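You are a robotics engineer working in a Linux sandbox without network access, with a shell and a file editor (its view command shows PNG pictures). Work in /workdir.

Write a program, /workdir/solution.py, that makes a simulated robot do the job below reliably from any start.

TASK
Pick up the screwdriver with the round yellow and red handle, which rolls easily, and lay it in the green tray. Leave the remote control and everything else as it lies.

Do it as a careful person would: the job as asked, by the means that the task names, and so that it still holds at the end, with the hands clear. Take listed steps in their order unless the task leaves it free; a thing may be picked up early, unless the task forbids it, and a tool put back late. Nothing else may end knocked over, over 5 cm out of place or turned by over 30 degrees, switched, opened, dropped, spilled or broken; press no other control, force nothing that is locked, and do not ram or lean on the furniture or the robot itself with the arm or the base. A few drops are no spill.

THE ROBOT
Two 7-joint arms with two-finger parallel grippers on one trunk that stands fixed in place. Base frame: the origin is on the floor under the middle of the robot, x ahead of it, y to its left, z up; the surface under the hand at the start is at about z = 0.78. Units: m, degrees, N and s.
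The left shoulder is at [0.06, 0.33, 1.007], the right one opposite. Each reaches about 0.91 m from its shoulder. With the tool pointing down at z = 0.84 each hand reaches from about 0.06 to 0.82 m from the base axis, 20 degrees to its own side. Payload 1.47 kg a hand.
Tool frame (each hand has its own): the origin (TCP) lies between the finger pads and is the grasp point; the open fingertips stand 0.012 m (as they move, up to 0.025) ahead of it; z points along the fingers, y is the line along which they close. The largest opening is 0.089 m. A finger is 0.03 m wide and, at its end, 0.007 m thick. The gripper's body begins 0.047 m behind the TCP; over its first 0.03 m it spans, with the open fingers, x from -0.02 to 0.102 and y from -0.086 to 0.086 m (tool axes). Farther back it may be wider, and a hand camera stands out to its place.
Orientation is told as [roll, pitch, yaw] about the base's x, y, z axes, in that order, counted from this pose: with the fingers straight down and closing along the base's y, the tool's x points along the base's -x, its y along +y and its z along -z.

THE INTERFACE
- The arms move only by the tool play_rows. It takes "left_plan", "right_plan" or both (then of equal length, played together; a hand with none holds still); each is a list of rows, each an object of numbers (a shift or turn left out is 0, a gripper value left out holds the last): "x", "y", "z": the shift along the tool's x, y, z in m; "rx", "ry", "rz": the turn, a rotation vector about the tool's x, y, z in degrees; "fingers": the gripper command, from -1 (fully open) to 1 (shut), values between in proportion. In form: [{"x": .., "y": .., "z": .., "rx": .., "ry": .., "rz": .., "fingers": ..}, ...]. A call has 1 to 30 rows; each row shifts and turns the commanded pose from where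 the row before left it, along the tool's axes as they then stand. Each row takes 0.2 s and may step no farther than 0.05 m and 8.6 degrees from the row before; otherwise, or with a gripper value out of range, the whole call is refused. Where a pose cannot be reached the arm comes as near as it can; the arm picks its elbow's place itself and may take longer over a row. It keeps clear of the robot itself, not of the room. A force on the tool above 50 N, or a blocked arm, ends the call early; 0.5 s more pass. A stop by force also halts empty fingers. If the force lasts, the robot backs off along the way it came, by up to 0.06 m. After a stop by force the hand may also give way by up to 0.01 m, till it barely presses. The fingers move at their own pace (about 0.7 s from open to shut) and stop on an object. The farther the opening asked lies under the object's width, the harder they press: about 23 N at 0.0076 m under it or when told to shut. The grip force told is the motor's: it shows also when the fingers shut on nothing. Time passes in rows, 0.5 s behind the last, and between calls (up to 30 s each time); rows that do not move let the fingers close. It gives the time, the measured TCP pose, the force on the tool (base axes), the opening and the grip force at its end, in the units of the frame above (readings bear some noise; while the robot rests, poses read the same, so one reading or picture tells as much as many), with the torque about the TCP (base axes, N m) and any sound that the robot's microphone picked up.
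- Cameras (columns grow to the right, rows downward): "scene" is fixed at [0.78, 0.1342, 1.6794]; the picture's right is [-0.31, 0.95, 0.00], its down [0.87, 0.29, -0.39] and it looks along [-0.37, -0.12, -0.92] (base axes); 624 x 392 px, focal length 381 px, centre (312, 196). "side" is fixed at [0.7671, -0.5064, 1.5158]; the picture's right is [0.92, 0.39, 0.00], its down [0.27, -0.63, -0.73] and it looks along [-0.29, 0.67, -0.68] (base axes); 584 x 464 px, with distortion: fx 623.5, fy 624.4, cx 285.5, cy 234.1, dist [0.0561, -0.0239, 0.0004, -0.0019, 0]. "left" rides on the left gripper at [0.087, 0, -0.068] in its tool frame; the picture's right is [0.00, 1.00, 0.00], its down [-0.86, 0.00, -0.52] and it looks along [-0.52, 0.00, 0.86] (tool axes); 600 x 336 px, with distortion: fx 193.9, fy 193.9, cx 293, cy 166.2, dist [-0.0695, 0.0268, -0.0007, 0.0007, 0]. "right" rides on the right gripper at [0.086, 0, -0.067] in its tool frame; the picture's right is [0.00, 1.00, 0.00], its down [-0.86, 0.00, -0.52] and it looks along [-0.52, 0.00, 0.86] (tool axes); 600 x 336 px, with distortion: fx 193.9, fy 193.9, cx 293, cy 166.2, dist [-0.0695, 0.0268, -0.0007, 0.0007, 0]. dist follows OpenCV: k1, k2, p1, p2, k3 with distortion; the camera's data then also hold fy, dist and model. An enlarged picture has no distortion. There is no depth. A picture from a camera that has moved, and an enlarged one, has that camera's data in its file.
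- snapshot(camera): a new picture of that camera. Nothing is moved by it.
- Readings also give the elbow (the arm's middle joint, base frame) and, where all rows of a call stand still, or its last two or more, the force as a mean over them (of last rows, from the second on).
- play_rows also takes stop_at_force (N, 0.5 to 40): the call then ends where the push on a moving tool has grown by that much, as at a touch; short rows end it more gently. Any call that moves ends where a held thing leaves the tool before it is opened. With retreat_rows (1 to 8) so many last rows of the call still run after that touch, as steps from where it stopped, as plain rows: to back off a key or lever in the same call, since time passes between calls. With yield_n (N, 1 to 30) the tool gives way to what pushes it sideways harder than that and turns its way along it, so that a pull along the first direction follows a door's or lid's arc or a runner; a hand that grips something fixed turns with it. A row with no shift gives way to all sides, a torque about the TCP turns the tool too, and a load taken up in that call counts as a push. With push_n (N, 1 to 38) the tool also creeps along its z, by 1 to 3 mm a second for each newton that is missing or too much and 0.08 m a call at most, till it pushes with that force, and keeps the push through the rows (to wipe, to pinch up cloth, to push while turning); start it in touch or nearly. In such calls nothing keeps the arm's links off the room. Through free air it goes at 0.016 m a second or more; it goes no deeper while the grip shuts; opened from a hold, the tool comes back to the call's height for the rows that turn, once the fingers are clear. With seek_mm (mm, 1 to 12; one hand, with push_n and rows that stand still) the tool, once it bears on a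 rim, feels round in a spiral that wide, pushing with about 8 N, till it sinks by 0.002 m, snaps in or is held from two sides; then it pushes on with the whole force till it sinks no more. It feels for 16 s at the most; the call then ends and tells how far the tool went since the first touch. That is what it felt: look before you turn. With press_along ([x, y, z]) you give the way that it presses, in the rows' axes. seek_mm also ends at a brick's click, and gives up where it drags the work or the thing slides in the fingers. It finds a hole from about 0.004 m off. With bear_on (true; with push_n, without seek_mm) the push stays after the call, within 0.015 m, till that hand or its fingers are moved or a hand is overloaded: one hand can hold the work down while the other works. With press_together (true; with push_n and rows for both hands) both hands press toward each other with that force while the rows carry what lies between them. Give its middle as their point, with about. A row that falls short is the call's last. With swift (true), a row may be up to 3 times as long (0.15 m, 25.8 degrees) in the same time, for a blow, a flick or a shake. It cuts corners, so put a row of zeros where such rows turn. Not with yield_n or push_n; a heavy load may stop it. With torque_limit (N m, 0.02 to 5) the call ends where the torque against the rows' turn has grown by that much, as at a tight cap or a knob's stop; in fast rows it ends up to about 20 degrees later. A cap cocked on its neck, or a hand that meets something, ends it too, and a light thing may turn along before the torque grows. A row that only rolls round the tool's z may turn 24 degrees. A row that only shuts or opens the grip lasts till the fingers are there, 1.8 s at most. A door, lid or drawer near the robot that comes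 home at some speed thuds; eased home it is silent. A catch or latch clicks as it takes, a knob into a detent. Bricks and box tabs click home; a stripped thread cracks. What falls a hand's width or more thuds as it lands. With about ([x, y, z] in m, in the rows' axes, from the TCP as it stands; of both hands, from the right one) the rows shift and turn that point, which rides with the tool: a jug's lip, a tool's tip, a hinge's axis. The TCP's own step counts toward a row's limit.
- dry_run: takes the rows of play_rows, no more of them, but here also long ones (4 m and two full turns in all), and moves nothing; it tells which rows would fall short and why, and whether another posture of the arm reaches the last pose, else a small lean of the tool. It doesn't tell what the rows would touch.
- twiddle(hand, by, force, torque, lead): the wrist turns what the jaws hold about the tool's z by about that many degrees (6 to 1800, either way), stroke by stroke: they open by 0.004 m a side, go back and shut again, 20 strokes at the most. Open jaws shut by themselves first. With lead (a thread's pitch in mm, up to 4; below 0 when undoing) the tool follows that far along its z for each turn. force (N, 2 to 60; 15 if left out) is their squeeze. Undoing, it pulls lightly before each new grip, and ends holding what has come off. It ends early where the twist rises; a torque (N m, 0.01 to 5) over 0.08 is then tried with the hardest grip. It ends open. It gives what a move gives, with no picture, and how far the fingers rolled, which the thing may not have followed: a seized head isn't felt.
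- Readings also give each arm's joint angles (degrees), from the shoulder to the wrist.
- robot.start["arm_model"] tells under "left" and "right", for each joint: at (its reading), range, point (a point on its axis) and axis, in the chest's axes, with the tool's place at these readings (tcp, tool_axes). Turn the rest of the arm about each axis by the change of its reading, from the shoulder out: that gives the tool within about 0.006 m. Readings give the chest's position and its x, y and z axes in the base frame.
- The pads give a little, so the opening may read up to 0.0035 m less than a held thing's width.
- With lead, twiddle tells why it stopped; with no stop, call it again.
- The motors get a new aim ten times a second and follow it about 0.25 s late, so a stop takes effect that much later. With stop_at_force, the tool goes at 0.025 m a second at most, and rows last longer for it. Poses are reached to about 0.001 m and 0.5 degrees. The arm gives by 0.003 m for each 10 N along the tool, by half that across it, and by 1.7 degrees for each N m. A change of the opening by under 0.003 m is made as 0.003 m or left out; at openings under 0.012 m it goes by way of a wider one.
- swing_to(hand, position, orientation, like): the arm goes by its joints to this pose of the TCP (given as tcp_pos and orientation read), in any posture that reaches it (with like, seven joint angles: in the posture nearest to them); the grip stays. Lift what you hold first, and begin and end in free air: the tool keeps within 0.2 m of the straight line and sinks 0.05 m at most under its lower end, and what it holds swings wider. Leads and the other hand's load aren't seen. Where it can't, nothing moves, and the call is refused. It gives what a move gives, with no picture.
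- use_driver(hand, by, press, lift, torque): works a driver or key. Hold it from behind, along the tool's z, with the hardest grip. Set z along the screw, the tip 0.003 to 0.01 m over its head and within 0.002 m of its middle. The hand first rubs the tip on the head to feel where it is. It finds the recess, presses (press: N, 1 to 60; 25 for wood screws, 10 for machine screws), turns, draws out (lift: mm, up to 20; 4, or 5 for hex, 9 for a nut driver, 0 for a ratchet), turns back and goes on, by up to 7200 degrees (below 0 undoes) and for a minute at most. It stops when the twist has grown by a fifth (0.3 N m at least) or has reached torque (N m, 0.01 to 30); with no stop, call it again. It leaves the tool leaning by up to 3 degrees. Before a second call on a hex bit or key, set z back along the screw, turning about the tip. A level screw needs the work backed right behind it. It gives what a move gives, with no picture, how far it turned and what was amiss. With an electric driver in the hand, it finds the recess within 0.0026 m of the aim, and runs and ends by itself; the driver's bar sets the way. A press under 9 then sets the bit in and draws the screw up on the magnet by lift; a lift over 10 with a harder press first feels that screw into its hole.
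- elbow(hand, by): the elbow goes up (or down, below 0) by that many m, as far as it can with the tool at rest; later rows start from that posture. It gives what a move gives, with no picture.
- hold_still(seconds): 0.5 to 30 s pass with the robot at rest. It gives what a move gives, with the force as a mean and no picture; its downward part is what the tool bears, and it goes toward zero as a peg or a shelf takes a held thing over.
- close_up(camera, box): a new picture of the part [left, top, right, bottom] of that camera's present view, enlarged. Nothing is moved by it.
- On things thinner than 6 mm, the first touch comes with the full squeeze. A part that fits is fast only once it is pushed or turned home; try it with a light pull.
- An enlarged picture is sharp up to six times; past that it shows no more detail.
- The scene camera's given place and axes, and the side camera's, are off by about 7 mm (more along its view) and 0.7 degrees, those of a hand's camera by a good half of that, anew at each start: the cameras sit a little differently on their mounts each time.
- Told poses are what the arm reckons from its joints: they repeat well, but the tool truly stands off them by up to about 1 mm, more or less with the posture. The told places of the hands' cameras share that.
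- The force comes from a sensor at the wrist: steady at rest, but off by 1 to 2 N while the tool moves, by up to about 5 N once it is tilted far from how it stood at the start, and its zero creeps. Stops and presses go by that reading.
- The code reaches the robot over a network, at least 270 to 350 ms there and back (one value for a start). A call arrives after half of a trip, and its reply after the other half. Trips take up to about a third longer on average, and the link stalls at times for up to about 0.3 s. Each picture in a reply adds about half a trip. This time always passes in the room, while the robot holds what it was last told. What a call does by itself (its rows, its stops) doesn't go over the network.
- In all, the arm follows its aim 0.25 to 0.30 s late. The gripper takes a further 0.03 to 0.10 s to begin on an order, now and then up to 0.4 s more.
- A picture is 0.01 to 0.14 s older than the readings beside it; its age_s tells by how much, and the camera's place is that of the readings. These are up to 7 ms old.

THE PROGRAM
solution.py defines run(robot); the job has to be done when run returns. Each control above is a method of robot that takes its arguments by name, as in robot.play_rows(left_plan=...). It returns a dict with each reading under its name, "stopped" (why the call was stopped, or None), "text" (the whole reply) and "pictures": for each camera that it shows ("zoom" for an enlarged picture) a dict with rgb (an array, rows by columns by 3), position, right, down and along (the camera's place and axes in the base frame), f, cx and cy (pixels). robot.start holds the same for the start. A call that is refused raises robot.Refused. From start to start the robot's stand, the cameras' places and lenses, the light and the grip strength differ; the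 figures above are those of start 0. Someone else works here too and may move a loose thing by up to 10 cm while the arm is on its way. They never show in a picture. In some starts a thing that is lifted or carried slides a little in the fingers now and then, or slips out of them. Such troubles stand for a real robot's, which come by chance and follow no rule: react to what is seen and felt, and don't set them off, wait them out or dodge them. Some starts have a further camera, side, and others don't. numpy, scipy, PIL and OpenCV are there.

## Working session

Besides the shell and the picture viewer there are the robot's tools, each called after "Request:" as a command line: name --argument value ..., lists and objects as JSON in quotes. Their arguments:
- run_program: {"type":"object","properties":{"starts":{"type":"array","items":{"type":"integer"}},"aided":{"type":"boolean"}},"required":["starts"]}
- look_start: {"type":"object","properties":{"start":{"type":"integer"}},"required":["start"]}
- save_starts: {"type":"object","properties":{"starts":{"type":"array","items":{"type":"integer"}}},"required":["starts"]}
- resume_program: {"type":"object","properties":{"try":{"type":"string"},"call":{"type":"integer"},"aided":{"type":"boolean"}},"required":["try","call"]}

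Start 0 reads:
time_s: 0.0
left_tcp_pos: [0.3564, 0.1623, 1.106]
left_orientation: [0.0, 0.0, 0.0]
left_force: [0.0, 0.0, 0.0]
left_moment: [0.0, 0.0, 0.0]
left_width: 0.0887
left_grasp_force: 0.1
left_joint angles: [59.1, -28.7, -21.6, 118.8, -10.2, 88.2, -139.8]
left_elbow: [0.027, 0.4241, 1.2881]
right_tcp_pos: [0.4211, -0.1921, 1.0172]
right_orientation: [0.0, 0.0, 0.0]
right_force: [0.0, 0.0, 0.0]
right_moment: [0.0, 0.0, 0.0]
right_width: 0.0887
right_grasp_force: 0.0
right_joint angles: [80.8, -29.5, -49.5, 125.6, -22.8, 75.8, -138.8]
right_elbow: [0.0809, -0.45, 1.2788]
chest position: [-0.0001, 0.0001, 1.007]
chest axes: [[1.0, -0.0002, 0.0], [0.0002, 1.0, 0.0], [0.0, 0.0, 1.0]]
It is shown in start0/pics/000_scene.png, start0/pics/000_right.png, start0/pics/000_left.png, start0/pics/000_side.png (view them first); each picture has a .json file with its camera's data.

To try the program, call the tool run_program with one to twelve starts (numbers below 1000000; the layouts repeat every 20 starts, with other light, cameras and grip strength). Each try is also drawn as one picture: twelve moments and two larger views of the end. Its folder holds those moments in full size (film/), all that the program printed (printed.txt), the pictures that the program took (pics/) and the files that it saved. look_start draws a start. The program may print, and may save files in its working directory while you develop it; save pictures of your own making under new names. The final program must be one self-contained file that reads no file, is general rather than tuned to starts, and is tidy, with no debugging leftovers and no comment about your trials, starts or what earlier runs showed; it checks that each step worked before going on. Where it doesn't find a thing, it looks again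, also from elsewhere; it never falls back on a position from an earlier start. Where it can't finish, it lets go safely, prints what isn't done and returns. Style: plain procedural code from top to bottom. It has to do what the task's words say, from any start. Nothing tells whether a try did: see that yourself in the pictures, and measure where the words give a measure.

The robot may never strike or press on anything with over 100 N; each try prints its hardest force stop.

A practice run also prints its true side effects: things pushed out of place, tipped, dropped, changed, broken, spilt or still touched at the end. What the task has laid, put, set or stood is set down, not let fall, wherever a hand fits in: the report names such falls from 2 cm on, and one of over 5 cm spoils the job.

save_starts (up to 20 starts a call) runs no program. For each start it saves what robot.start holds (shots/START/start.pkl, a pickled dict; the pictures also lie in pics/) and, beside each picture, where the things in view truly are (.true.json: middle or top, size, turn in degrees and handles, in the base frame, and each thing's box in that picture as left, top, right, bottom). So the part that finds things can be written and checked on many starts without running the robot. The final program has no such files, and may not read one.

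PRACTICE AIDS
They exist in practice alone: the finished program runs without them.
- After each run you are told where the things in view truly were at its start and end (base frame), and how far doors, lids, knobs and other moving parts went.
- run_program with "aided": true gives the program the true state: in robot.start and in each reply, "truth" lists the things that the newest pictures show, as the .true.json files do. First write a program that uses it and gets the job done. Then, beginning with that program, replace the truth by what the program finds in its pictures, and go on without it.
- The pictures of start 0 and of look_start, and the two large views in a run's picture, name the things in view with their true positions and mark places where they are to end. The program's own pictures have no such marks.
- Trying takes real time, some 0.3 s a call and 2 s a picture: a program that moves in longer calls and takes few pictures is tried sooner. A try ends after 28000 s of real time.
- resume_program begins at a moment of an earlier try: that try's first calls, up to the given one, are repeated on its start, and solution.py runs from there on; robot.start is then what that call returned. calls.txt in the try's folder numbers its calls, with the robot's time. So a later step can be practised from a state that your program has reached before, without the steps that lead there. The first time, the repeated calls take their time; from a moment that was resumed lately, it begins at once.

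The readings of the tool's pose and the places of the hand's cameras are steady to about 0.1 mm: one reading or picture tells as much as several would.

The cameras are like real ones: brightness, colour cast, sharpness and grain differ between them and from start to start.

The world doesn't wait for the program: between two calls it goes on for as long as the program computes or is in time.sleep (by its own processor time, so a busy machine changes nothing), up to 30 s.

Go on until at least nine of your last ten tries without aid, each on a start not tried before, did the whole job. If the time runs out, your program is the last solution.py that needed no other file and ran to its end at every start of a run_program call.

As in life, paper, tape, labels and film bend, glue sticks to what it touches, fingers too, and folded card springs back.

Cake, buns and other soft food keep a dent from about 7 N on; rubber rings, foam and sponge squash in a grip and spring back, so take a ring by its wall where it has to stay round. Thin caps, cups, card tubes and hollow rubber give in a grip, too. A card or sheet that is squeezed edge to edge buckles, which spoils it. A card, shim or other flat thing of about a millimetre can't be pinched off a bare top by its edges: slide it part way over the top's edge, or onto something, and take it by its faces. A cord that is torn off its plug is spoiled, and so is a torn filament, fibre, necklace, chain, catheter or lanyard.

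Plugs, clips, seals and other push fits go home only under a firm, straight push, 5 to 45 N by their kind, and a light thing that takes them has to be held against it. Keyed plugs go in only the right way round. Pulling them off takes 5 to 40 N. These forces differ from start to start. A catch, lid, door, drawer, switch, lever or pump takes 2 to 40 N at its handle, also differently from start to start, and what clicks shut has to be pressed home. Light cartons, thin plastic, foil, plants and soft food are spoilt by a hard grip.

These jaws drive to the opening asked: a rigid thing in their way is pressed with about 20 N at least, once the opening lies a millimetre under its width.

```bash
cd /workdir; ls -laR . | head -50; cat start0/pics/*.json; python3 -c "import cv2, numpy, scipy; print(cv2.__version__, numpy.__version__, scipy.__version__)"; nproc
```

```text
.:
total 16
drwxr-xr-x  4 agent agent 4096 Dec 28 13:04 .
drwxr-xr-x 22 root  root  4096 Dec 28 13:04 ..
drwxr-xr-x  2 agent agent 4096 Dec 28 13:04 pics
drwxr-xr-x  3 agent agent 4096 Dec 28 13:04 start0

./pics:
total 8
drwxr-xr-x 2 agent agent 4096 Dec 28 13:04 .
drwxr-xr-x 4 agent agent 4096 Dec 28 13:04 ..

./start0:
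total 12
drwxr-xr-x 3 agent agent 4096 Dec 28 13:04 .
drwxr-xr-x 4 agent agent 4096 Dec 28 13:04 ..
drwxr-xr-x 2 agent agent 4096 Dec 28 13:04 pics

./start0/pics:
total 1588
drwxr-xr-x 2 agent agent   4096 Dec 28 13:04 .
drwxr-xr-x 3 agent agent   4096 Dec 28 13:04 ..
-rw-r--r-- 1 agent agent    268 Jan  1  1970 000_left.json
-rw-r--r-- 1 agent agent 344255 Jan  1  1970 000_left.png
-rw-r--r-- 1 agent agent    272 Jan  1  1970 000_right.json
-rw-r--r-- 1 agent agent 348465 Jan  1  1970 000_right.png
-rw-r--r-- 1 agent agent    194 Jan  1  1970 000_scene.json
-rw-r--r-- 1 agent agent 449352 Jan  1  1970 000_scene.png
-rw-r--r-- 1 agent agent    276 Jan  1  1970 000_side.json
-rw-r--r-- 1 agent agent 448197 Jan  1  1970 000_side.png
{"position": [0.2695, 0.1626, 1.1736], "right": [0.001, 1.0, 0.001], "down": [0.856, -0.0014, 0.517], "along": [0.517, 0.0004, -0.856], "f": 193.9, "cx": 293.0, "cy": 166.2, "fy": 193.9, "dist": [-0.0695, 0.0268, -0.0007, 0.0007, 0], "model": "radial", "age_s": 0.038}{"position": [0.3342, -0.1921, 1.0842], "right": [0.0011, 1.0, 0.0007], "down": [0.8561, -0.0014, 0.5168], "along": [0.5168, 0.0, -0.8561], "f": 193.9, "cx": 293.0, "cy": 166.2, "fy": 193.9, "dist": [-0.0695, 0.0268, -0.0007, 0.0007, 0], "model": "radial", "age_s": 0.029}{"position": [0.78, 0.1342, 1.6794], "right": [-0.3101, 0.9507, 0.0], "down": [0.8746, 0.2853, -0.3919], "along": [-0.3726, -0.1215, -0.92], "f": 380.6, "cx": 312.0, "cy": 196.0, "age_s": 0.039}{"position": [0.7671, -0.5064, 1.5158], "right": [0.9191, 0.3939, 0.0], "down": [0.2692, -0.628, -0.7301], "along": [-0.2876, 0.6711, -0.6833], "f": 623.5, "cx": 285.5, "cy": 234.1, "fy": 624.4, "dist": [0.0561, -0.0239, 0.0004, -0.0019, 0], "model": "radial", "age_s": 0.022}4.12.0 2.3.5 1.16.1
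2
```

View /workdir/start0/pics/000_scene.png

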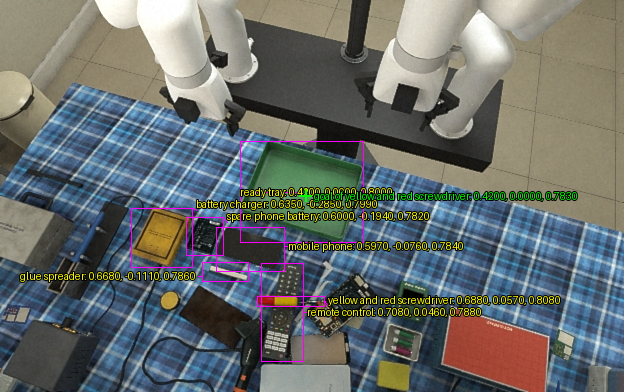

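View /workdir/start0/pics/000_right.png

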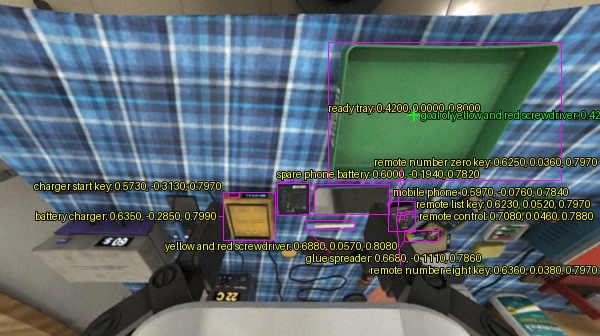

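View /workdir/start0/pics/000_left.png

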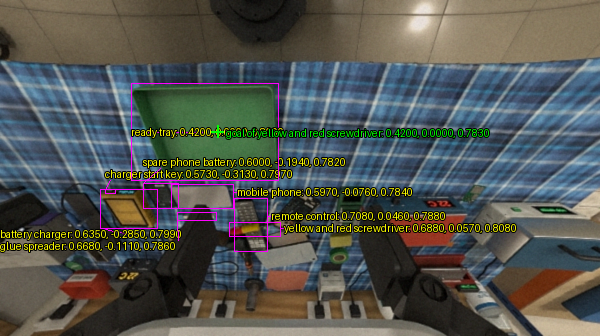

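View /workdir/start0/pics/000_side.png

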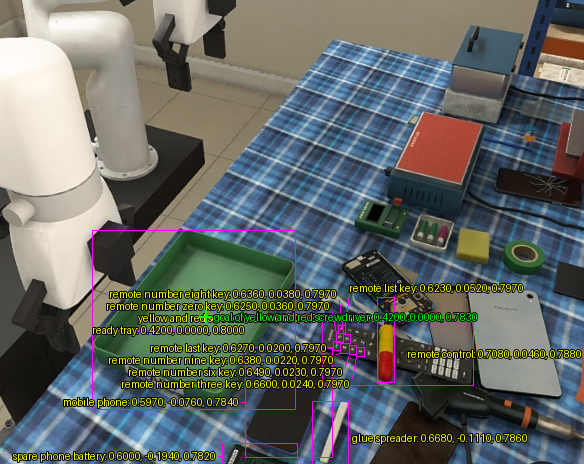

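Request:
save_starts --starts '[0,1,2,3,4,5,6,7,8,9,10,11,12,13,14,15,16,17,18,19]'

```text
shots/0: start.pkl, pics/000_scene.true.json, pics/000_right.true.json, pics/000_left.true.json, pics/000_side.true.json
shots/1: start.pkl, pics/000_scene.true.json, pics/000_right.true.json, pics/000_left.true.json, pics/000_side.true.json
shots/2: start.pkl, pics/000_scene.true.json, pics/000_right.true.json, pics/000_left.true.json, pics/000_side.true.json
shots/3: start.pkl, pics/000_scene.true.json, pics/000_right.true.json, pics/000_left.true.json, pics/000_side.true.json
shots/4: start.pkl, pics/000_scene.true.json, pics/000_right.true.json, pics/000_left.true.json, pics/000_side.true.json
shots/5: start.pkl, pics/000_scene.true.json, pics/000_right.true.json, pics/000_left.true.json, pics/000_side.true.json
shots/6: start.pkl, pics/000_scene.true.json, pics/000_right.true.json, pics/000_left.true.json, pics/000_side.true.json
shots/7: start.pkl, pics/000_scene.true.json, pics/000_right.true.json, pics/000_left.true.json, pics/000_side.true.json
shots/8: start.pkl, pics/000_scene.true.json, pics/000_right.true.json, pics/000_left.true.json, pics/000_side.true.json
shots/9: start.pkl, pics/000_scene.true.json, pics/000_right.true.json, pics/000_left.true.json, pics/000_side.true.json
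shots/10: start.pkl, pics/000_scene.true.json, pics/000_right.true.json, pics/000_left.true.json, pics/000_side.true.json
shots/11: start.pkl, pics/000_scene.true.json, pics/000_right.true.json, pics/000_left.true.json, pics/000_side.true.json
shots/12: start.pkl, pics/000_scene.true.json, pics/000_right.true.json, pics/000_left.true.json, pics/000_side.true.json
shots/13: start.pkl, pics/000_scene.true.json, pics/000_right.true.json, pics/000_left.true.json, pics/000_side.true.json
shots/14: start.pkl, pics/000_scene.true.json, pics/000_right.true.json, pics/000_left.true.json, pics/000_side.true.json
shots/15: start.pkl, pics/000_scene.true.json, pics/000_right.true.json, pics/000_left.true.json, pics/000_side.true.json
shots/16: start.pkl, pics/000_scene.true.json, pics/000_right.true.json, pics/000_left.true.json, pics/000_side.true.json
shots/17: start.pkl, pics/000_scene.true.json, pics/000_right.true.json, pics/000_left.true.json, pics/000_side.true.json
shots/18: start.pkl, pics/000_scene.true.json, pics/000_right.true.json, pics/000_left.true.json, pics/000_side.true.json
shots/19: start.pkl, pics/000_scene.true.json, pics/000_right.true.json, pics/000_left.true.json, pics/000_side.true.json
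```

```bash
cd /workdir; ls -R shots/0; cat shots/0/pics/000_scene.true.json; echo; python3 -c "
import pickle
s=pickle.load(open('shots/0/start.pkl','rb'))
for k,v in s.items():
    if k=='pictures':
        for c,p in v.items(): print(c,{a:(b if a!='rgb' else b.shape) for a,b in p.items()})
    else: print(k,repr(v))
"
```

```text
shots/0:
pics
start.pkl

shots/0/pics:
000_left.json
000_left.png
000_left.true.json
000_right.json
000_right.png
000_right.true.json
000_scene.json
000_scene.png
000_scene.true.json
000_side.json
000_side.png
000_side.true.json
{"time_s": 0.0, "things": [{"name": "yellow and red screwdriver", "centre": [0.688, 0.057, 0.808], "size": [0.148, 0.021, 0.021], "yaw": -75.0, "tilt": 0, "foot_top_z": [0.797, 0.818], "box": [257, 296, 324, 306]}, {"name": "ready tray", "top": [0.42, 0.0, 0.783], "size": [0.188, 0.248], "yaw": 0.0}, {"name": "remote control", "centre": [0.708, 0.046, 0.788], "size": [0.05, 0.206, 0.016], "yaw": -83.0, "tilt": 0, "foot_top_z": [0.78, 0.796], "box": [261, 263, 303, 361]}, {"name": "charger start key", "centre": [0.573, -0.313, 0.797], "handles": [[0.571, -0.313, 0.797]], "moves": "slides", "axis": [1.0, 0.0, 0.0], "now": -0.0, "shut_open": [0.0, 0.002]}, {"name": "spare phone battery", "centre": [0.6, -0.194, 0.782], "size": [0.066, 0.083, 0.004], "yaw": -88.0, "tilt": 0, "foot_top_z": [0.78, 0.784], "box": [186, 217, 223, 255]}, {"name": "ready tray", "centre": [0.42, 0.0, 0.8], "size": [0.2, 0.26, 0.04], "yaw": 0.0, "tilt": 0, "foot_top_z": [0.78, 0.82], "box": [240, 141, 363, 242]}, {"name": "mobile phone", "centre": [0.597, -0.076, 0.784], "size": [0.073, 0.152, 0.009], "yaw": 2.0, "tilt": 0, "foot_top_z": [0.78, 0.789], "box": [216, 227, 284, 271]}, {"name": "battery charger", "centre": [0.635, -0.285, 0.799], "size":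 [0.096, 0.12, 0.038], "yaw": -90.0, "tilt": 0, "foot_top_z": [0.78, 0.818], "box": [131, 208, 192, 267]}, {"name": "glue spreader", "centre": [0.668, -0.111, 0.786], "size": [0.108, 0.018, 0.013], "yaw": -88.0, "tilt": 0, "foot_top_z": [0.78, 0.793], "box": [202, 262, 248, 281]}, {"name": "remote last key", "centre": [0.627, 0.02, 0.797], "handles": [[0.627, 0.02, 0.797]], "moves": "slides", "axis": [0.0, 0.0, -1.0], "now": -0.0, "shut_open": [0.0, 0.001]}, {"name": "remote number nine key", "centre": [0.638, 0.022, 0.797], "handles": [[0.638, 0.022, 0.797]], "moves": "slides", "axis": [0.0, 0.0, -1.0], "now": -0.0, "shut_open": [0.0, 0.001]}, {"name": "remote number zero key", "centre": [0.625, 0.036, 0.797], "handles": [[0.625, 0.036, 0.797]], "moves": "slides", "axis": [0.0, 0.0, -1.0], "now": -0.0, "shut_open": [0.0, 0.001]}, {"name": "remote number six key", "centre": [0.649, 0.023, 0.797], "handles": [[0.649, 0.023, 0.797]], "moves": "slides", "axis": [0.0, 0.0, -1.0], "now": -0.0, "shut_open": [0.0, 0.001]}, {"name": "remote number eight key", "centre": [0.636, 0.038, 0.797], "handles": [[0.636, 0.038, 0.797]], "moves": "slides", "axis": [0.0, 0.0, -1.0], "now": -0.0, "shut_open": [0.0, 0.001]}, {"name": "remote list key", "centre": [0.623, 0.052, 0.797], "handles": [[0.623, 0.052, 0.797]], "moves": "slides", "axis": [0.0, 0.0, -1.0], "now": -0.0, "shut_open": [0.0, 0.001]}, {"name": "remote number three key", "centre": [0.66, 0.024, 0.797], "handles": [[0.66, 0.024, 0.797]], "moves": "slides", "axis": [0.0, 0.0, -1.0], "now": -0.0, "shut_open": [0.0, 0.001]}]}
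stopped None
text 'time_s: 0.0\nleft_tcp_pos: [0.3564, 0.1623, 1.106]\nleft_orientation: [0.0, 0.0, 0.0]\nleft_force: [0.0, 0.0, 0.0]\nleft_moment: [0.0, 0.0, 0.0]\nleft_width: 0.0887\nleft_grasp_force: 0.1\nleft_joint angles: [59.1, -28.7, -21.6, 118.8, -10.2, 88.2, -139.8]\nleft_elbow: [0.027, 0.4241, 1.2881]\nright_tcp_pos: [0.4211, -0.1921, 1.0172]\nright_orientation: [0.0, 0.0, 0.0]\nright_force: [0.0, 0.0, 0.0]\nright_moment: [0.0, 0.0, 0.0]\nright_width: 0.0887\nright_grasp_force: 0.0\nright_joint angles: [80.8, -29.5, -49.5, 125.6, -22.8, 75.8, -138.8]\nright_elbow: [0.0809, -0.45, 1.2788]\nchest position: [-0.0001, 0.0001, 1.007]\nchest axes: [[1.0, -0.0002, 0.0], [0.0002, 1.0, 0.0], [0.0, 0.0, 1.0]]'
time_s 0.0
left_tcp_pos [0.3564, 0.1623, 1.106]
left_orientation [0.0, 0.0, 0.0]
left_force [0.0, 0.0, 0.0]
left_moment [0.0, 0.0, 0.0]
left_width 0.0887
left_grasp_force 0.1
left_joint angles [59.1, -28.7, -21.6, 118.8, -10.2, 88.2, -139.8]
left_elbow [0.027, 0.4241, 1.2881]
right_tcp_pos [0.4211, -0.1921, 1.0172]
right_orientation [0.0, 0.0, 0.0]
right_force [0.0, 0.0, 0.0]
right_moment [0.0, 0.0, 0.0]
right_width 0.0887
right_grasp_force 0.0
right_joint angles [80.8, -29.5, -49.5, 125.6, -22.8, 75.8, -138.8]
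right_elbow [0.0809, -0.45, 1.2788]
chest position [-0.0001, 0.0001, 1.007]
chest axes [[1.0, -0.0002, 0.0], [0.0002, 1.0, 0.0], [0.0, 0.0, 1.0]]
scene {'position': array([0.78  , 0.1342, 1.6794]), 'right': array([-0.3101,  0.9507,  0.    ]), 'down': array([ 0.8746,  0.2853, -0.3919]), 'along': array([-0.3726, -0.1215, -0.92  ]), 'f': 380.6, 'cx': 312.0, 'cy': 196.0, 'age_s': 0.039, 'rgb': (392, 624, 3)}
right {'position': array([ 0.3342, -0.1921,  1.0842]), 'right': array([1.1e-03, 1.0e+00, 7.0e-04]), 'down': array([ 0.8561, -0.0014,  0.5168]), 'along': array([ 0.5168,  0.    , -0.8561]), 'f': 193.9, 'cx': 293.0, 'cy': 166.2, 'fy': 193.9, 'dist': array([-0.0695,  0.0268, -0.0007,  0.0007,  0.    ]), 'model': 'radial', 'age_s': 0.029, 'rgb': (336, 600, 3)}
left {'position': array([0.2695, 0.1626, 1.1736]), 'right': array([0.001, 1.   , 0.001]), 'down': array([ 0.856 , -0.0014,  0.517 ]), 'along': array([ 5.17e-01,  4.00e-04, -8.56e-01]), 'f': 193.9, 'cx': 293.0, 'cy': 166.2, 'fy': 193.9, 'dist': array([-0.0695,  0.0268, -0.0007,  0.0007,  0.    ]), 'model': 'radial', 'age_s': 0.038, 'rgb': (336, 600, 3)}
side {'position': array([ 0.7671, -0.5064,  1.5158]), 'right': array([0.9191, 0.3939, 0.    ]), 'down': array([ 0.2692, -0.628 , -0.7301]), 'along': array([-0.2876,  0.6711, -0.6833]), 'f': 623.5, 'cx': 285.5, 'cy': 234.1, 'fy': 624.4, 'dist': array([ 0.0561, -0.0239,  0.0004, -0.0019,  0.    ]), 'model': 'radial', 'age_s': 0.022, 'rgb': (464, 584, 3)}
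arm_model {'left': {'at': [59.09, -28.66, -21.62, 118.79, -10.18, 88.17, -139.76], 'range': [[-175.0, 175.0], [-116.0, 118.0], [-175.0, 175.0], [-3.0, 181.0], [-175.0, 175.0], [-95.0, 178.0], [-175.0, 175.0]], 'point': [[0.06, 0.33, 0.0], [0.06, 0.33, 0.0], [-0.0122, 0.4505, 0.2571], [0.0264, 0.4237, 0.2805], [0.2984, 0.2115, 0.3458], [0.2984, 0.2115, 0.3458], [0.3564, 0.1624, 0.2488]], 'axis': [[0.0, 0.0, -1.0], [0.858, 0.5137, 0.0], [0.2464, -0.4114, -0.8775], [0.6316, 0.7549, -0.1767], [-0.7629, 0.6457, 0.032], [0.646, 0.7633, 0.0], [-0.0001, 0.0, 1.0]], 'slides': [False, False, False, False, False, False, False], 'tcp': [0.3565, 0.1624, 0.099], 'tool_axes': [[-1.0, 0.0, -0.0001], [0.0, 1.0, 0.0], [0.0001, 0.0, -1.0]]}, 'right': {'at': [80.84, -29.53, -49.49, 125.55, -22.75, 75.81, -138.78], 'range': [[-175.0, 175.0], [-116.0, 118.0], [-175.0, 175.0], [-3.0, 181.0], [-175.0, 175.0], [-95.0, 178.0], [-175.0, 175.0]], 'point': [[0.06, -0.33, 0.0], [0.06, -0.33, 0.0], [0.037, -0.4726, 0.2549], [0.0811, -0.4496, 0.2718], [0.3639, -0.242, 0.257], [0.3639, -0.242, 0.257], [0.4211, -0.1919, 0.16]], 'axis': [[0.0, 0.0, 1.0], [-0.9872, 0.1592, 0.0], [-0.0785, -0.4866, 0.8701], [-0.536, 0.7565, 0.3747], [0.7295, 0.6384, -0.2454], [-0.6586, 0.7525, -0.0002], [0.0, -0.0003, -1.0]], 'slides': [False, False, False, False, False, False, False], 'tcp': [0.4211, -0.192, 0.0102], 'tool_axes': [[-1.0, 0.0004, 0.0], [0.0004, 1.0, -0.0003], [0.0, -0.0003, -1.0]]}}
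```

```bash
cd /workdir; mkdir -p dev; cat > dev/summ.py <<'E'
import pickle, json, glob, numpy as np, cv2
for i in range(20):
    s=pickle.load(open(f'shots/{i}/start.pkl','rb'))
    th={}
    for f in sorted(glob.glob(f'shots/{i}/pics/*.true.json')):
        for t in json.load(open(f))['things']:
            if 'size' in t and 'centre' in t: th[t['name']]=t
    print(i, list(s['pictures']), 'L',s['left_tcp_pos'],s['left_orientation'],'R',s['right_tcp_pos'],s['right_orientation'],'chest',s['chest position'], 'scene',s['pictures']['scene']['position'])
    for n,t in th.items():
        print('    ',n,t['centre'],t['size'],t['yaw'],t['tilt'],t['foot_top_z'])
E
python3 dev/summ.py
```

```text
0 ['scene', 'right', 'left', 'side'] L [0.3564, 0.1623, 1.106] [0.0, 0.0, 0.0] R [0.4211, -0.1921, 1.0172] [0.0, 0.0, 0.0] chest [-0.0001, 0.0001, 1.007] scene [0.78   0.1342 1.6794]
     yellow and red screwdriver [0.688, 0.057, 0.808] [0.148, 0.021, 0.021] -75.0 0 [0.797, 0.818]
     remote control [0.708, 0.046, 0.788] [0.05, 0.206, 0.016] -83.0 0 [0.78, 0.796]
     spare phone battery [0.6, -0.194, 0.782] [0.066, 0.083, 0.004] -88.0 0 [0.78, 0.784]
     ready tray [0.42, 0.0, 0.8] [0.2, 0.26, 0.04] 0.0 0 [0.78, 0.82]
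     mobile phone [0.597, -0.076, 0.784] [0.073, 0.152, 0.009] 2.0 0 [0.78, 0.789]
     battery charger [0.635, -0.285, 0.799] [0.096, 0.12, 0.038] -90.0 0 [0.78, 0.818]
     glue spreader [0.668, -0.111, 0.786] [0.108, 0.018, 0.013] -88.0 0 [0.78, 0.793]
1 ['scene', 'right', 'left', 'side'] L [0.3714, 0.1225, 1.0954] [0.0, 0.0, -0.1] R [0.4362, -0.1547, 1.0056] [0.0, 0.0, -0.1] chest [-0.0001, 0.0001, 1.0069] scene [ 0.6431 -0.0122  1.7334]
     yellow and red screwdriver [0.688, 0.007, 0.808] [0.148, 0.021, 0.021] -75.0 0 [0.797, 0.818]
     remote control [0.708, -0.004, 0.788] [0.05, 0.206, 0.016] -83.0 0 [0.78, 0.796]
     ready tray [0.42, -0.05, 0.8] [0.2, 0.26, 0.04] 0.0 0 [0.78, 0.82]
     mobile phone [0.597, -0.126, 0.784] [0.073, 0.152, 0.009] 2.0 0 [0.78, 0.789]
     spare phone battery [0.6, -0.244, 0.782] [0.066, 0.083, 0.004] -88.0 0 [0.78, 0.784]
     glue spreader [0.668, -0.161, 0.786] [0.108, 0.018, 0.013] -88.0 0 [0.78, 0.793]
2 ['scene', 'right', 'left', 'side'] L [0.4276, 0.1777, 1.0637] [0.0, 0.0, 0.0] R [0.406, -0.2224, 1.0932] [0.0, 0.0, -0.1] chest [-0.0, 0.0001, 1.007] scene [ 0.6794 -0.078   1.7099]
     yellow and red screwdriver [0.638, 0.007, 0.808] [0.148, 0.021, 0.021] -75.0 0 [0.797, 0.818]
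     remote control [0.658, -0.004, 0.788] [0.05, 0.206, 0.016] -83.0 0 [0.78, 0.796]
     cell tester [0.555, 0.265, 0.794] [0.064, 0.08, 0.028] -90.0 0 [0.78, 0.808]
     white corner bracket [0.545, 0.064, 0.781] [0.027, 0.046, 0.001] -90.0 0 [0.78, 0.781]
     phone battery [0.596, 0.126, 0.786] [0.066, 0.083, 0.004] -125.0 1 [0.782, 0.789]
     opened phone [0.607, 0.119, 0.786] [0.073, 0.151, 0.009] -125.0 1 [0.78, 0.792]
     steel shield plate [0.617, 0.156, 0.78] [0.046, 0.06, 0.001] -90.0 0 [0.78, 0.781]
     spare phone battery [0.55, -0.244, 0.782] [0.066, 0.083, 0.004] -88.0 0 [0.78, 0.784]
     triple-a cell [0.628, 0.265, 0.789] [0.044, 0.01, 0.01] -90.0 0 [0.784, 0.794]
     ready tray [0.37, -0.05, 0.8] [0.2, 0.26, 0.04] 0.0 0 [0.78, 0.82]
     mobile phone [0.547, -0.126, 0.784] [0.073, 0.152, 0.009] 2.0 0 [0.78, 0.789]
3 ['scene', 'right', 'left', 'side'] L [0.4151, 0.2046, 1.0633] [0.0, 0.0, 0.0] R [0.4231, -0.1868, 1.0261] [0.0, 0.0, 0.0] chest [0.0, 0.0001, 1.007] scene [ 0.6654 -0.1849  1.704 ]
     yellow and red screwdriver [0.688, 0.057, 0.808] [0.148, 0.021, 0.021] -75.0 0 [0.797, 0.818]
     remote control [0.708, 0.046, 0.788] [0.05, 0.206, 0.016] -83.0 0 [0.78, 0.796]
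     spare phone battery [0.6, -0.194, 0.782] [0.066, 0.083, 0.004] -88.0 0 [0.78, 0.784]
     ready tray [0.42, 0.0, 0.8] [0.2, 0.26, 0.04] 0.0 0 [0.78, 0.82]
     mobile phone [0.597, -0.076, 0.784] [0.073, 0.152, 0.009] 2.0 0 [0.78, 0.789]
     battery charger [0.635, -0.285, 0.799] [0.096, 0.12, 0.038] -90.0 0 [0.78, 0.818]
     white corner bracket [0.595, 0.113, 0.781] [0.027, 0.046, 0.001] -90.0 0 [0.78, 0.781]
     glue spreader [0.668, -0.111, 0.786] [0.108, 0.018, 0.013] -88.0 0 [0.78, 0.793]
     cell tester [0.605, 0.315, 0.794] [0.064, 0.08, 0.028] -90.0 0 [0.78, 0.808]
     phone battery [0.646, 0.176, 0.786] [0.066, 0.083, 0.004] -125.0 1 [0.782, 0.789]
4 ['scene', 'right', 'left', 'side'] L [0.4252, 0.1832, 1.0409] [0.0, 0.0, 0.0] R [0.4011, -0.2311, 1.0704] [0.0, 0.0, 0.0] chest [-0.0001, -0.0001, 1.007] scene [ 0.3901 -0.0656  1.7405]
     yellow and red screwdriver [0.688, 0.007, 0.808] [0.148, 0.021, 0.021] -75.0 0 [0.797, 0.818]
     remote control [0.708, -0.004, 0.788] [0.05, 0.206, 0.016] -83.0 0 [0.78, 0.796]
     cell tester [0.605, 0.265, 0.794] [0.064, 0.08, 0.028] -90.0 0 [0.78, 0.808]
     white corner bracket [0.595, 0.063, 0.781] [0.027, 0.046, 0.001] -90.0 0 [0.78, 0.781]
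     ready tray [0.42, -0.05, 0.8] [0.2, 0.26, 0.04] 0.0 0 [0.78, 0.82]
     phone battery [0.646, 0.126, 0.786] [0.066, 0.083, 0.004] -125.0 1 [0.782, 0.789]
     spare phone battery [0.6, -0.244, 0.782] [0.066, 0.083, 0.004] -88.0 0 [0.78, 0.784]
     opened phone [0.657, 0.119, 0.786] [0.073, 0.151, 0.009] -125.0 1 [0.78, 0.792]
     steel shield plate [0.667, 0.156, 0.78] [0.046, 0.06, 0.001] -90.0 0 [0.78, 0.781]
     mobile phone [0.597, -0.126, 0.784] [0.073, 0.152, 0.009] 2.0 0 [0.78, 0.789]
     triple-a cell [0.678, 0.265, 0.789] [0.044, 0.01, 0.01] -90.0 0 [0.784, 0.794]
5 ['scene', 'right', 'left', 'side'] L [0.4409, 0.1423, 1.0507] [0.1, 0.0, 0.1] R [0.4183, -0.1965, 1.0171] [0.1, 0.0, 0.0] chest [0.0001, -0.0001, 1.007] scene [ 0.5136 -0.1051  1.7409]
     yellow and red screwdriver [0.638, 0.007, 0.808] [0.148, 0.021, 0.021] -75.0 0 [0.797, 0.818]
     remote control [0.658, -0.004, 0.788] [0.05, 0.206, 0.016] -83.0 0 [0.78, 0.796]
     spare phone battery [0.55, -0.244, 0.782] [0.066, 0.083, 0.004] -88.0 0 [0.78, 0.784]
     mobile phone [0.547, -0.126, 0.784] [0.073, 0.152, 0.009] 2.0 0 [0.78, 0.789]
     ready tray [0.37, -0.05, 0.8] [0.2, 0.26, 0.04] 0.0 0 [0.78, 0.82]
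     white corner bracket [0.545, 0.064, 0.781] [0.027, 0.046, 0.001] -90.0 0 [0.78, 0.781]
     glue spreader [0.618, -0.161, 0.786] [0.108, 0.018, 0.013] -88.0 0 [0.78, 0.793]
     phone battery [0.596, 0.126, 0.786] [0.066, 0.083, 0.004] -125.0 1 [0.782, 0.789]
     battery charger [0.585, -0.335, 0.799] [0.096, 0.12, 0.038] -90.0 0 [0.78, 0.818]
     cell tester [0.555, 0.265, 0.794] [0.064, 0.08, 0.028] -90.0 0 [0.78, 0.808]
     opened phone [0.607, 0.119, 0.786] [0.073, 0.151, 0.009] -125.0 1 [0.78, 0.792]
6 ['scene', 'right', 'left', 'side'] L [0.4128, 0.2096, 1.0532] [0.0, 0.0, 0.0] R [0.3615, -0.15, 1.1043] [0.0, 0.0, 0.0] chest [-0.0, -0.0001, 1.0069] scene [0.7854 0.0036 1.6918]
     yellow and red screwdriver [0.688, 0.057, 0.808] [0.148, 0.021, 0.021] -75.0 0 [0.797, 0.818]
     remote control [0.708, 0.046, 0.788] [0.05, 0.206, 0.016] -83.0 0 [0.78, 0.796]
     ready tray [0.42, 0.0, 0.8] [0.2, 0.26, 0.04] 0.0 0 [0.78, 0.82]
     white corner bracket [0.595, 0.113, 0.781] [0.027, 0.046, 0.001] -90.0 0 [0.78, 0.781]
     cell tester [0.605, 0.315, 0.794] [0.064, 0.08, 0.028] -90.0 0 [0.78, 0.808]
     phone battery [0.646, 0.176, 0.786] [0.066, 0.083, 0.004] -125.0 1 [0.782, 0.789]
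     opened phone [0.657, 0.169, 0.786] [0.073, 0.151, 0.009] -125.0 1 [0.78, 0.792]
     steel shield plate [0.667, 0.206, 0.78] [0.046, 0.06, 0.001] -90.0 0 [0.78, 0.781]
7 ['scene', 'right', 'left', 'side'] L [0.4399, 0.1422, 1.0293] [0.1, 0.0, -0.1] R [0.4209, -0.1932, 1.073] [0.1, 0.0, -0.1] chest [0.0001, -0.0, 1.007] scene [ 0.7779 -0.0602  1.6942]
     yellow and red screwdriver [0.688, 0.007, 0.808] [0.148, 0.021, 0.021] -75.0 0 [0.797, 0.818]
     remote control [0.708, -0.004, 0.788] [0.05, 0.206, 0.016] -83.0 0 [0.78, 0.796]
     white corner bracket [0.595, 0.063, 0.781] [0.027, 0.046, 0.001] -90.0 0 [0.78, 0.781]
     ready tray [0.42, -0.05, 0.8] [0.2, 0.26, 0.04] 0.0 0 [0.78, 0.82]
     cell tester [0.605, 0.265, 0.794] [0.064, 0.08, 0.028] -90.0 0 [0.78, 0.808]
     phone battery [0.646, 0.126, 0.786] [0.066, 0.083, 0.004] -125.0 1 [0.782, 0.789]
     opened phone [0.657, 0.119, 0.786] [0.073, 0.151, 0.009] -125.0 1 [0.78, 0.792]
     steel shield plate [0.667, 0.156, 0.78] [0.046, 0.06, 0.001] -90.0 0 [0.78, 0.781]
8 ['scene', 'right', 'left', 'side'] L [0.3741, 0.1169, 1.0693] [0.1, 0.1, 0.1] R [0.4061, -0.222, 1.0343] [-0.1, 0.0, -0.1] chest [0.0001, -0.0001, 1.0071] scene [ 0.3927 -0.0867  1.7456]
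     yellow and red screwdriver [0.638, 0.007, 0.808] [0.148, 0.021, 0.021] -75.0 0 [0.797, 0.818]
     remote control [0.658, -0.004, 0.788] [0.05, 0.206, 0.016] -83.0 0 [0.78, 0.796]
     spare phone battery [0.55, -0.244, 0.782] [0.066, 0.083, 0.004] -88.0 0 [0.78, 0.784]
     ready tray [0.37, -0.05, 0.8] [0.2, 0.26, 0.04] 0.0 0 [0.78, 0.82]
     mobile phone [0.547, -0.126, 0.784] [0.073, 0.152, 0.009] 2.0 0 [0.78, 0.789]
     battery charger [0.585, -0.335, 0.799] [0.096, 0.12, 0.038] -90.0 0 [0.78, 0.818]
     glue spreader [0.618, -0.161, 0.786] [0.108, 0.018, 0.013] -88.0 0 [0.78, 0.793]
     white corner bracket [0.545, 0.064, 0.781] [0.027, 0.046, 0.001] -90.0 0 [0.78, 0.781]
     phone battery [0.596, 0.126, 0.786] [0.066, 0.083, 0.004] -125.0 1 [0.782, 0.789]
9 ['scene', 'right', 'left', 'side'] L [0.364, 0.1459, 1.0946] [-0.1, -0.1, -0.2] R [0.4249, -0.1834, 1.0812] [0.0, 0.1, 0.0] chest [0.0001, -0.0001, 1.0069] scene [ 0.7316 -0.1376  1.7025]
     yellow and red screwdriver [0.688, 0.057, 0.808] [0.148, 0.021, 0.021] -75.0 0 [0.797, 0.818]
     remote control [0.708, 0.046, 0.788] [0.05, 0.206, 0.016] -83.0 0 [0.78, 0.796]
     ready tray [0.42, 0.0, 0.8] [0.2, 0.26, 0.04] 0.0 0 [0.78, 0.82]
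     spare phone battery [0.6, -0.194, 0.782] [0.066, 0.083, 0.004] -88.0 0 [0.78, 0.784]
     mobile phone [0.597, -0.076, 0.784] [0.073, 0.152, 0.009] 2.0 0 [0.78, 0.789]
     battery charger [0.635, -0.285, 0.799] [0.096, 0.12, 0.038] -90.0 0 [0.78, 0.818]
     glue spreader [0.668, -0.111, 0.786] [0.108, 0.018, 0.013] -88.0 0 [0.78, 0.793]
     white corner bracket [0.595, 0.113, 0.781] [0.027, 0.046, 0.001] -90.0 0 [0.78, 0.781]
10 ['scene', 'right', 'left', 'side'] L [0.4857, 0.2226, 0.9974] [0.0, -0.1, 0.0] R [0.4196, -0.1956, 1.0403] [0.0, -0.1, -0.1] chest [-0.0002, 0.0002, 1.007] scene [0.817  0.0334 1.6826]
     yellow and red screwdriver [0.688, 0.007, 0.808] [0.148, 0.021, 0.021] -75.0 0 [0.797, 0.818]
     remote control [0.708, -0.004, 0.788] [0.05, 0.206, 0.016] -83.0 0 [0.78, 0.796]
     cell tester [0.605, 0.265, 0.794] [0.064, 0.08, 0.028] -90.0 0 [0.78, 0.808]
     phone battery [0.646, 0.126, 0.786] [0.066, 0.083, 0.004] -125.0 1 [0.782, 0.789]
     triple-a cell [0.712, 0.265, 0.789] [0.044, 0.01, 0.01] -90.0 0 [0.784, 0.794]
     white corner bracket [0.595, 0.063, 0.781] [0.027, 0.046, 0.001] -90.0 0 [0.78, 0.781]
     ready tray [0.42, -0.05, 0.8] [0.2, 0.26, 0.04] 0.0 0 [0.78, 0.82]
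     steel shield plate [0.667, 0.156, 0.78] [0.046, 0.06, 0.001] -90.0 0 [0.78, 0.781]
     opened phone [0.657, 0.119, 0.786] [0.073, 0.151, 0.009] -125.0 1 [0.78, 0.792]
     cell dish [0.695, 0.265, 0.787] [0.075, 0.06, 0.014] -90.0 0 [0.78, 0.794]
     spare phone battery [0.6, -0.244, 0.782] [0.066, 0.083, 0.004] -88.0 0 [0.78, 0.784]
11 ['scene', 'right', 'left', 'side'] L [0.431, 0.1684, 0.9991] [0.0, 0.1, 0.0] R [0.4238, -0.1852, 1.0096] [0.0, -0.1, 0.1] chest [0.0001, 0.0, 1.0071] scene [0.3035 0.1485 1.7212]
     yellow and red screwdriver [0.638, 0.007, 0.808] [0.148, 0.021, 0.021] -75.0 0 [0.797, 0.818]
     remote control [0.658, -0.004, 0.788] [0.05, 0.206, 0.016] -83.0 0 [0.78, 0.796]
     cell tester [0.555, 0.265, 0.794] [0.064, 0.08, 0.028] -90.0 0 [0.78, 0.808]
     mobile phone [0.547, -0.126, 0.784] [0.073, 0.152, 0.009] 2.0 0 [0.78, 0.789]
     ready tray [0.37, -0.05, 0.8] [0.2, 0.26, 0.04] 0.0 0 [0.78, 0.82]
     white corner bracket [0.545, 0.064, 0.781] [0.027, 0.046, 0.001] -90.0 0 [0.78, 0.781]
     spare phone battery [0.55, -0.244, 0.782] [0.066, 0.083, 0.004] -88.0 0 [0.78, 0.784]
     phone battery [0.596, 0.126, 0.786] [0.066, 0.083, 0.004] -125.0 1 [0.782, 0.789]
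     opened phone [0.607, 0.119, 0.786] [0.073, 0.151, 0.009] -125.0 1 [0.78, 0.792]
     steel shield plate [0.617, 0.156, 0.78] [0.046, 0.06, 0.001] -90.0 0 [0.78, 0.781]
     glue spreader [0.618, -0.161, 0.786] [0.108, 0.018, 0.013] -88.0 0 [0.78, 0.793]
12 ['scene', 'right', 'left', 'side'] L [0.4248, 0.1826, 1.0638] [0.0, 0.0, -0.1] R [0.4184, -0.1982, 1.0735] [0.0, 0.0, -0.1] chest [-0.0, -0.0001, 1.007] scene [ 0.6755 -0.2659  1.6837]
     yellow and red screwdriver [0.688, 0.007, 0.808] [0.148, 0.021, 0.021] -75.0 0 [0.797, 0.818]
     remote control [0.708, -0.004, 0.788] [0.05, 0.206, 0.016] -83.0 0 [0.78, 0.796]
     ready tray [0.42, -0.05, 0.8] [0.2, 0.26, 0.04] 0.0 0 [0.78, 0.82]
     cell tester [0.605, 0.265, 0.794] [0.064, 0.08, 0.028] -90.0 0 [0.78, 0.808]
     spare phone battery [0.6, -0.244, 0.782] [0.066, 0.083, 0.004] -88.0 0 [0.78, 0.784]
     mobile phone [0.597, -0.126, 0.784] [0.073, 0.152, 0.009] 2.0 0 [0.78, 0.789]
     white corner bracket [0.595, 0.063, 0.781] [0.027, 0.046, 0.001] -90.0 0 [0.78, 0.781]
     phone battery [0.646, 0.126, 0.786] [0.066, 0.083, 0.004] -125.0 1 [0.782, 0.789]
     opened phone [0.657, 0.119, 0.786] [0.073, 0.151, 0.009] -125.0 1 [0.78, 0.792]
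     steel shield plate [0.667, 0.156, 0.78] [0.046, 0.06, 0.001] -90.0 0 [0.78, 0.781]
     battery charger [0.635, -0.335, 0.799] [0.096, 0.12, 0.038] -90.0 0 [0.78, 0.818]
13 ['scene', 'right', 'left', 'side'] L [0.4291, 0.1733, 1.026] [0.0, 0.0, 0.0] R [0.4078, -0.2188, 1.052] [0.0, 0.0, -0.1] chest [0.0001, 0.0001, 1.0069] scene [0.7567 0.0485 1.6799]
     yellow and red screwdriver [0.638, 0.007, 0.808] [0.148, 0.021, 0.021] -75.0 0 [0.797, 0.818]
     remote control [0.658, -0.004, 0.788] [0.05, 0.206, 0.016] -83.0 0 [0.78, 0.796]
     cell tester [0.555, 0.265, 0.794] [0.064, 0.08, 0.028] -90.0 0 [0.78, 0.808]
     white corner bracket [0.545, 0.064, 0.781] [0.027, 0.046, 0.001] -90.0 0 [0.78, 0.781]
     phone battery [0.596, 0.126, 0.786] [0.066, 0.083, 0.004] -125.0 1 [0.782, 0.789]
     spare phone battery [0.55, -0.244, 0.782] [0.066, 0.083, 0.004] -88.0 0 [0.78, 0.784]
     opened phone [0.607, 0.119, 0.786] [0.073, 0.151, 0.009] -125.0 1 [0.78, 0.792]
     steel shield plate [0.617, 0.156, 0.78] [0.046, 0.06, 0.001] -90.0 0 [0.78, 0.781]
     ready tray [0.37, -0.05, 0.8] [0.2, 0.26, 0.04] 0.0 0 [0.78, 0.82]
     mobile phone [0.547, -0.126, 0.784] [0.073, 0.152, 0.009] 2.0 0 [0.78, 0.789]
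     triple-a cell [0.628, 0.265, 0.789] [0.044, 0.01, 0.01] -90.0 0 [0.784, 0.794]
14 ['scene', 'right', 'left', 'side'] L [0.3704, 0.1266, 1.0989] [0.0, 0.0, 0.0] R [0.414, -0.2065, 1.0317] [-0.1, 0.0, 0.0] chest [0.0, -0.0001, 1.0069] scene [0.6922 0.0384 1.7181]
     yellow and red screwdriver [0.688, 0.007, 0.808] [0.148, 0.021, 0.021] -75.0 0 [0.797, 0.818]
     remote control [0.708, -0.004, 0.788] [0.05, 0.206, 0.016] -83.0 0 [0.78, 0.796]
     ready tray [0.42, -0.05, 0.8] [0.2, 0.26, 0.04] 0.0 0 [0.78, 0.82]
     spare phone battery [0.6, -0.244, 0.782] [0.066, 0.083, 0.004] -88.0 0 [0.78, 0.784]
     mobile phone [0.597, -0.126, 0.784] [0.073, 0.152, 0.009] 2.0 0 [0.78, 0.789]
     battery charger [0.635, -0.335, 0.799] [0.096, 0.12, 0.038] -90.0 0 [0.78, 0.818]
     glue spreader [0.668, -0.161, 0.786] [0.108, 0.018, 0.013] -88.0 0 [0.78, 0.793]
15 ['scene', 'right', 'left', 'side'] L [0.3571, 0.1594, 1.0939] [-0.2, -0.1, -0.1] R [0.4172, -0.2001, 1.0166] [0.0, 0.0, 0.0] chest [0.0001, -0.0001, 1.0071] scene [0.5158 0.002  1.7446]
     yellow and red screwdriver [0.638, 0.007, 0.808] [0.148, 0.021, 0.021] -75.0 0 [0.797, 0.818]
     remote control [0.658, -0.004, 0.788] [0.05, 0.206, 0.016] -83.0 0 [0.78, 0.796]
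     spare phone battery [0.55, -0.244, 0.782] [0.066, 0.083, 0.004] -88.0 0 [0.78, 0.784]
     mobile phone [0.547, -0.126, 0.784] [0.073, 0.152, 0.009] 2.0 0 [0.78, 0.789]
     ready tray [0.37, -0.05, 0.8] [0.2, 0.26, 0.04] 0.0 0 [0.78, 0.82]
     glue spreader [0.618, -0.161, 0.786] [0.108, 0.018, 0.013] -88.0 0 [0.78, 0.793]
     battery charger [0.585, -0.335, 0.799] [0.096, 0.12, 0.038] -90.0 0 [0.78, 0.818]
16 ['scene', 'right', 'left', 'side'] L [0.4196, 0.1945, 1.0748] [0.0, 0.0, -0.1] R [0.4084, -0.2182, 1.0331] [0.0, -0.1, -0.1] chest [0.0002, -0.0, 1.0068] scene [0.5788 0.1492 1.7277]
     yellow and red screwdriver [0.688, 0.007, 0.808] [0.148, 0.021, 0.021] -75.0 0 [0.797, 0.818]
     remote control [0.708, -0.004, 0.788] [0.05, 0.206, 0.016] -83.0 0 [0.78, 0.796]
     ready tray [0.42, -0.05, 0.8] [0.2, 0.26, 0.04] 0.0 0 [0.78, 0.82]
     spare phone battery [0.6, -0.244, 0.782] [0.066, 0.083, 0.004] -88.0 0 [0.78, 0.784]
     mobile phone [0.597, -0.126, 0.784] [0.073, 0.152, 0.009] 2.0 0 [0.78, 0.789]
     battery charger [0.635, -0.335, 0.799] [0.096, 0.12, 0.038] -90.0 0 [0.78, 0.818]
     cell tester [0.605, 0.265, 0.794] [0.064, 0.08, 0.028] -90.0 0 [0.78, 0.808]
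     glue spreader [0.668, -0.161, 0.786] [0.108, 0.018, 0.013] -88.0 0 [0.78, 0.793]
     white corner bracket [0.595, 0.063, 0.781] [0.027, 0.046, 0.001] -90.0 0 [0.78, 0.781]
     phone battery [0.646, 0.126, 0.786] [0.066, 0.083, 0.004] -125.0 1 [0.782, 0.789]
17 ['scene', 'right', 'left', 'side'] L [0.4473, 0.1182, 1.0328] [0.0, 0.0, -0.1] R [0.4684, -0.262, 1.017] [0.0, 0.0, 0.0] chest [0.0001, 0.0, 1.0071] scene [ 0.735  -0.1163  1.6919]
     yellow and red screwdriver [0.638, 0.007, 0.808] [0.148, 0.021, 0.021] -75.0 0 [0.797, 0.818]
     remote control [0.658, -0.004, 0.788] [0.05, 0.206, 0.016] -83.0 0 [0.78, 0.796]
     spare phone battery [0.55, -0.244, 0.782] [0.066, 0.083, 0.004] -88.0 0 [0.78, 0.784]
     battery charger [0.585, -0.335, 0.799] [0.096, 0.12, 0.038] -90.0 0 [0.78, 0.818]
     white corner bracket [0.545, 0.064, 0.781] [0.027, 0.046, 0.001] -90.0 0 [0.78, 0.781]
     mobile phone [0.547, -0.126, 0.784] [0.073, 0.152, 0.009] 2.0 0 [0.78, 0.789]
     phone battery [0.596, 0.126, 0.786] [0.066, 0.083, 0.004] -125.0 1 [0.782, 0.789]
     glue spreader [0.618, -0.161, 0.786] [0.108, 0.018, 0.013] -88.0 0 [0.78, 0.793]
     opened phone [0.607, 0.119, 0.786] [0.073, 0.151, 0.009] -125.0 1 [0.78, 0.792]
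18 ['scene', 'right', 'left', 'side'] L [0.4366, 0.1534, 1.0446] [0.0, 0.0, 0.0] R [0.4098, -0.2138, 1.0397] [-0.1, -0.1, 0.2] chest [0.0001, 0.0002, 1.0069] scene [ 0.5913 -0.0481  1.7414]
     yellow and red screwdriver [0.688, 0.007, 0.808] [0.148, 0.021, 0.021] -75.0 0 [0.797, 0.818]
     remote control [0.708, -0.004, 0.788] [0.05, 0.206, 0.016] -83.0 0 [0.78, 0.796]
     ready tray [0.42, -0.05, 0.8] [0.2, 0.26, 0.04] 0.0 0 [0.78, 0.82]
     white corner bracket [0.595, 0.063, 0.781] [0.027, 0.046, 0.001] -90.0 0 [0.78, 0.781]
     spare phone battery [0.6, -0.244, 0.782] [0.066, 0.083, 0.004] -88.0 0 [0.78, 0.784]
     cell tester [0.605, 0.265, 0.794] [0.064, 0.08, 0.028] -90.0 0 [0.78, 0.808]
     mobile phone [0.597, -0.126, 0.784] [0.073, 0.152, 0.009] 2.0 0 [0.78, 0.789]
     phone battery [0.646, 0.126, 0.786] [0.066, 0.083, 0.004] -125.0 1 [0.782, 0.789]
     opened phone [0.657, 0.119, 0.786] [0.073, 0.151, 0.009] -125.0 1 [0.78, 0.792]
     steel shield plate [0.667, 0.156, 0.78] [0.046, 0.06, 0.001] -90.0 0 [0.78, 0.781]
     battery charger [0.635, -0.335, 0.799] [0.096, 0.12, 0.038] -90.0 0 [0.78, 0.818]
19 ['scene', 'right', 'left', 'side'] L [0.4423, 0.1386, 1.0357] [0.0, 0.0, 0.0] R [0.4115, -0.2117, 1.0657] [0.0, 0.0, 0.0] chest [-0.0002, 0.0001, 1.0072] scene [ 0.5337 -0.1893  1.7276]
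     yellow and red screwdriver [0.638, 0.007, 0.808] [0.148, 0.021, 0.021] -75.0 0 [0.797, 0.818]
     remote control [0.658, -0.004, 0.788] [0.05, 0.206, 0.016] -83.0 0 [0.78, 0.796]
     white corner bracket [0.545, 0.064, 0.781] [0.027, 0.046, 0.001] -90.0 0 [0.78, 0.781]
     phone battery [0.596, 0.126, 0.786] [0.066, 0.083, 0.004] -125.0 1 [0.782, 0.789]
     cell tester [0.555, 0.265, 0.794] [0.064, 0.08, 0.028] -90.0 0 [0.78, 0.808]
     opened phone [0.607, 0.119, 0.786] [0.073, 0.151, 0.009] -125.0 1 [0.78, 0.792]
     steel shield plate [0.617, 0.156, 0.78] [0.046, 0.06, 0.001] -90.0 0 [0.78, 0.781]
     spare phone battery [0.55, -0.244, 0.782] [0.066, 0.083, 0.004] -88.0 0 [0.78, 0.784]
     ready tray [0.37, -0.05, 0.8] [0.2, 0.26, 0.04] 0.0 0 [0.78, 0.82]
```

```bash
cd /workdir; cat > dev/mont.py <<'E'
import pickle, numpy as np, cv2
for k in range(0,20,6):
    ims=[]
    for i in range(k,min(k+6,20)):
        s=pickle.load(open(f'shots/{i}/start.pkl','rb'))
        im=s['pictures']['scene']['rgb'][:,:,::-1].copy()
        c=np.zeros((480,700,3),np.uint8); h,w=im.shape[:2]; c[:min(h,480),:min(w,700)]=im[:480,:700]
        cv2.putText(c,f'{i} {w}x{h}',(5,20),0,0.7,(0,255,255),2)
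        ims.append(c)
    while len(ims)<6: ims.append(np.zeros_like(ims[0]))
    cv2.imwrite(f'dev/m{k}.png',np.vstack([np.hstack(ims[j:j+2]) for j in (0,2,4)]))
E
python3 dev/mont.py
```

```text
(no output)
```

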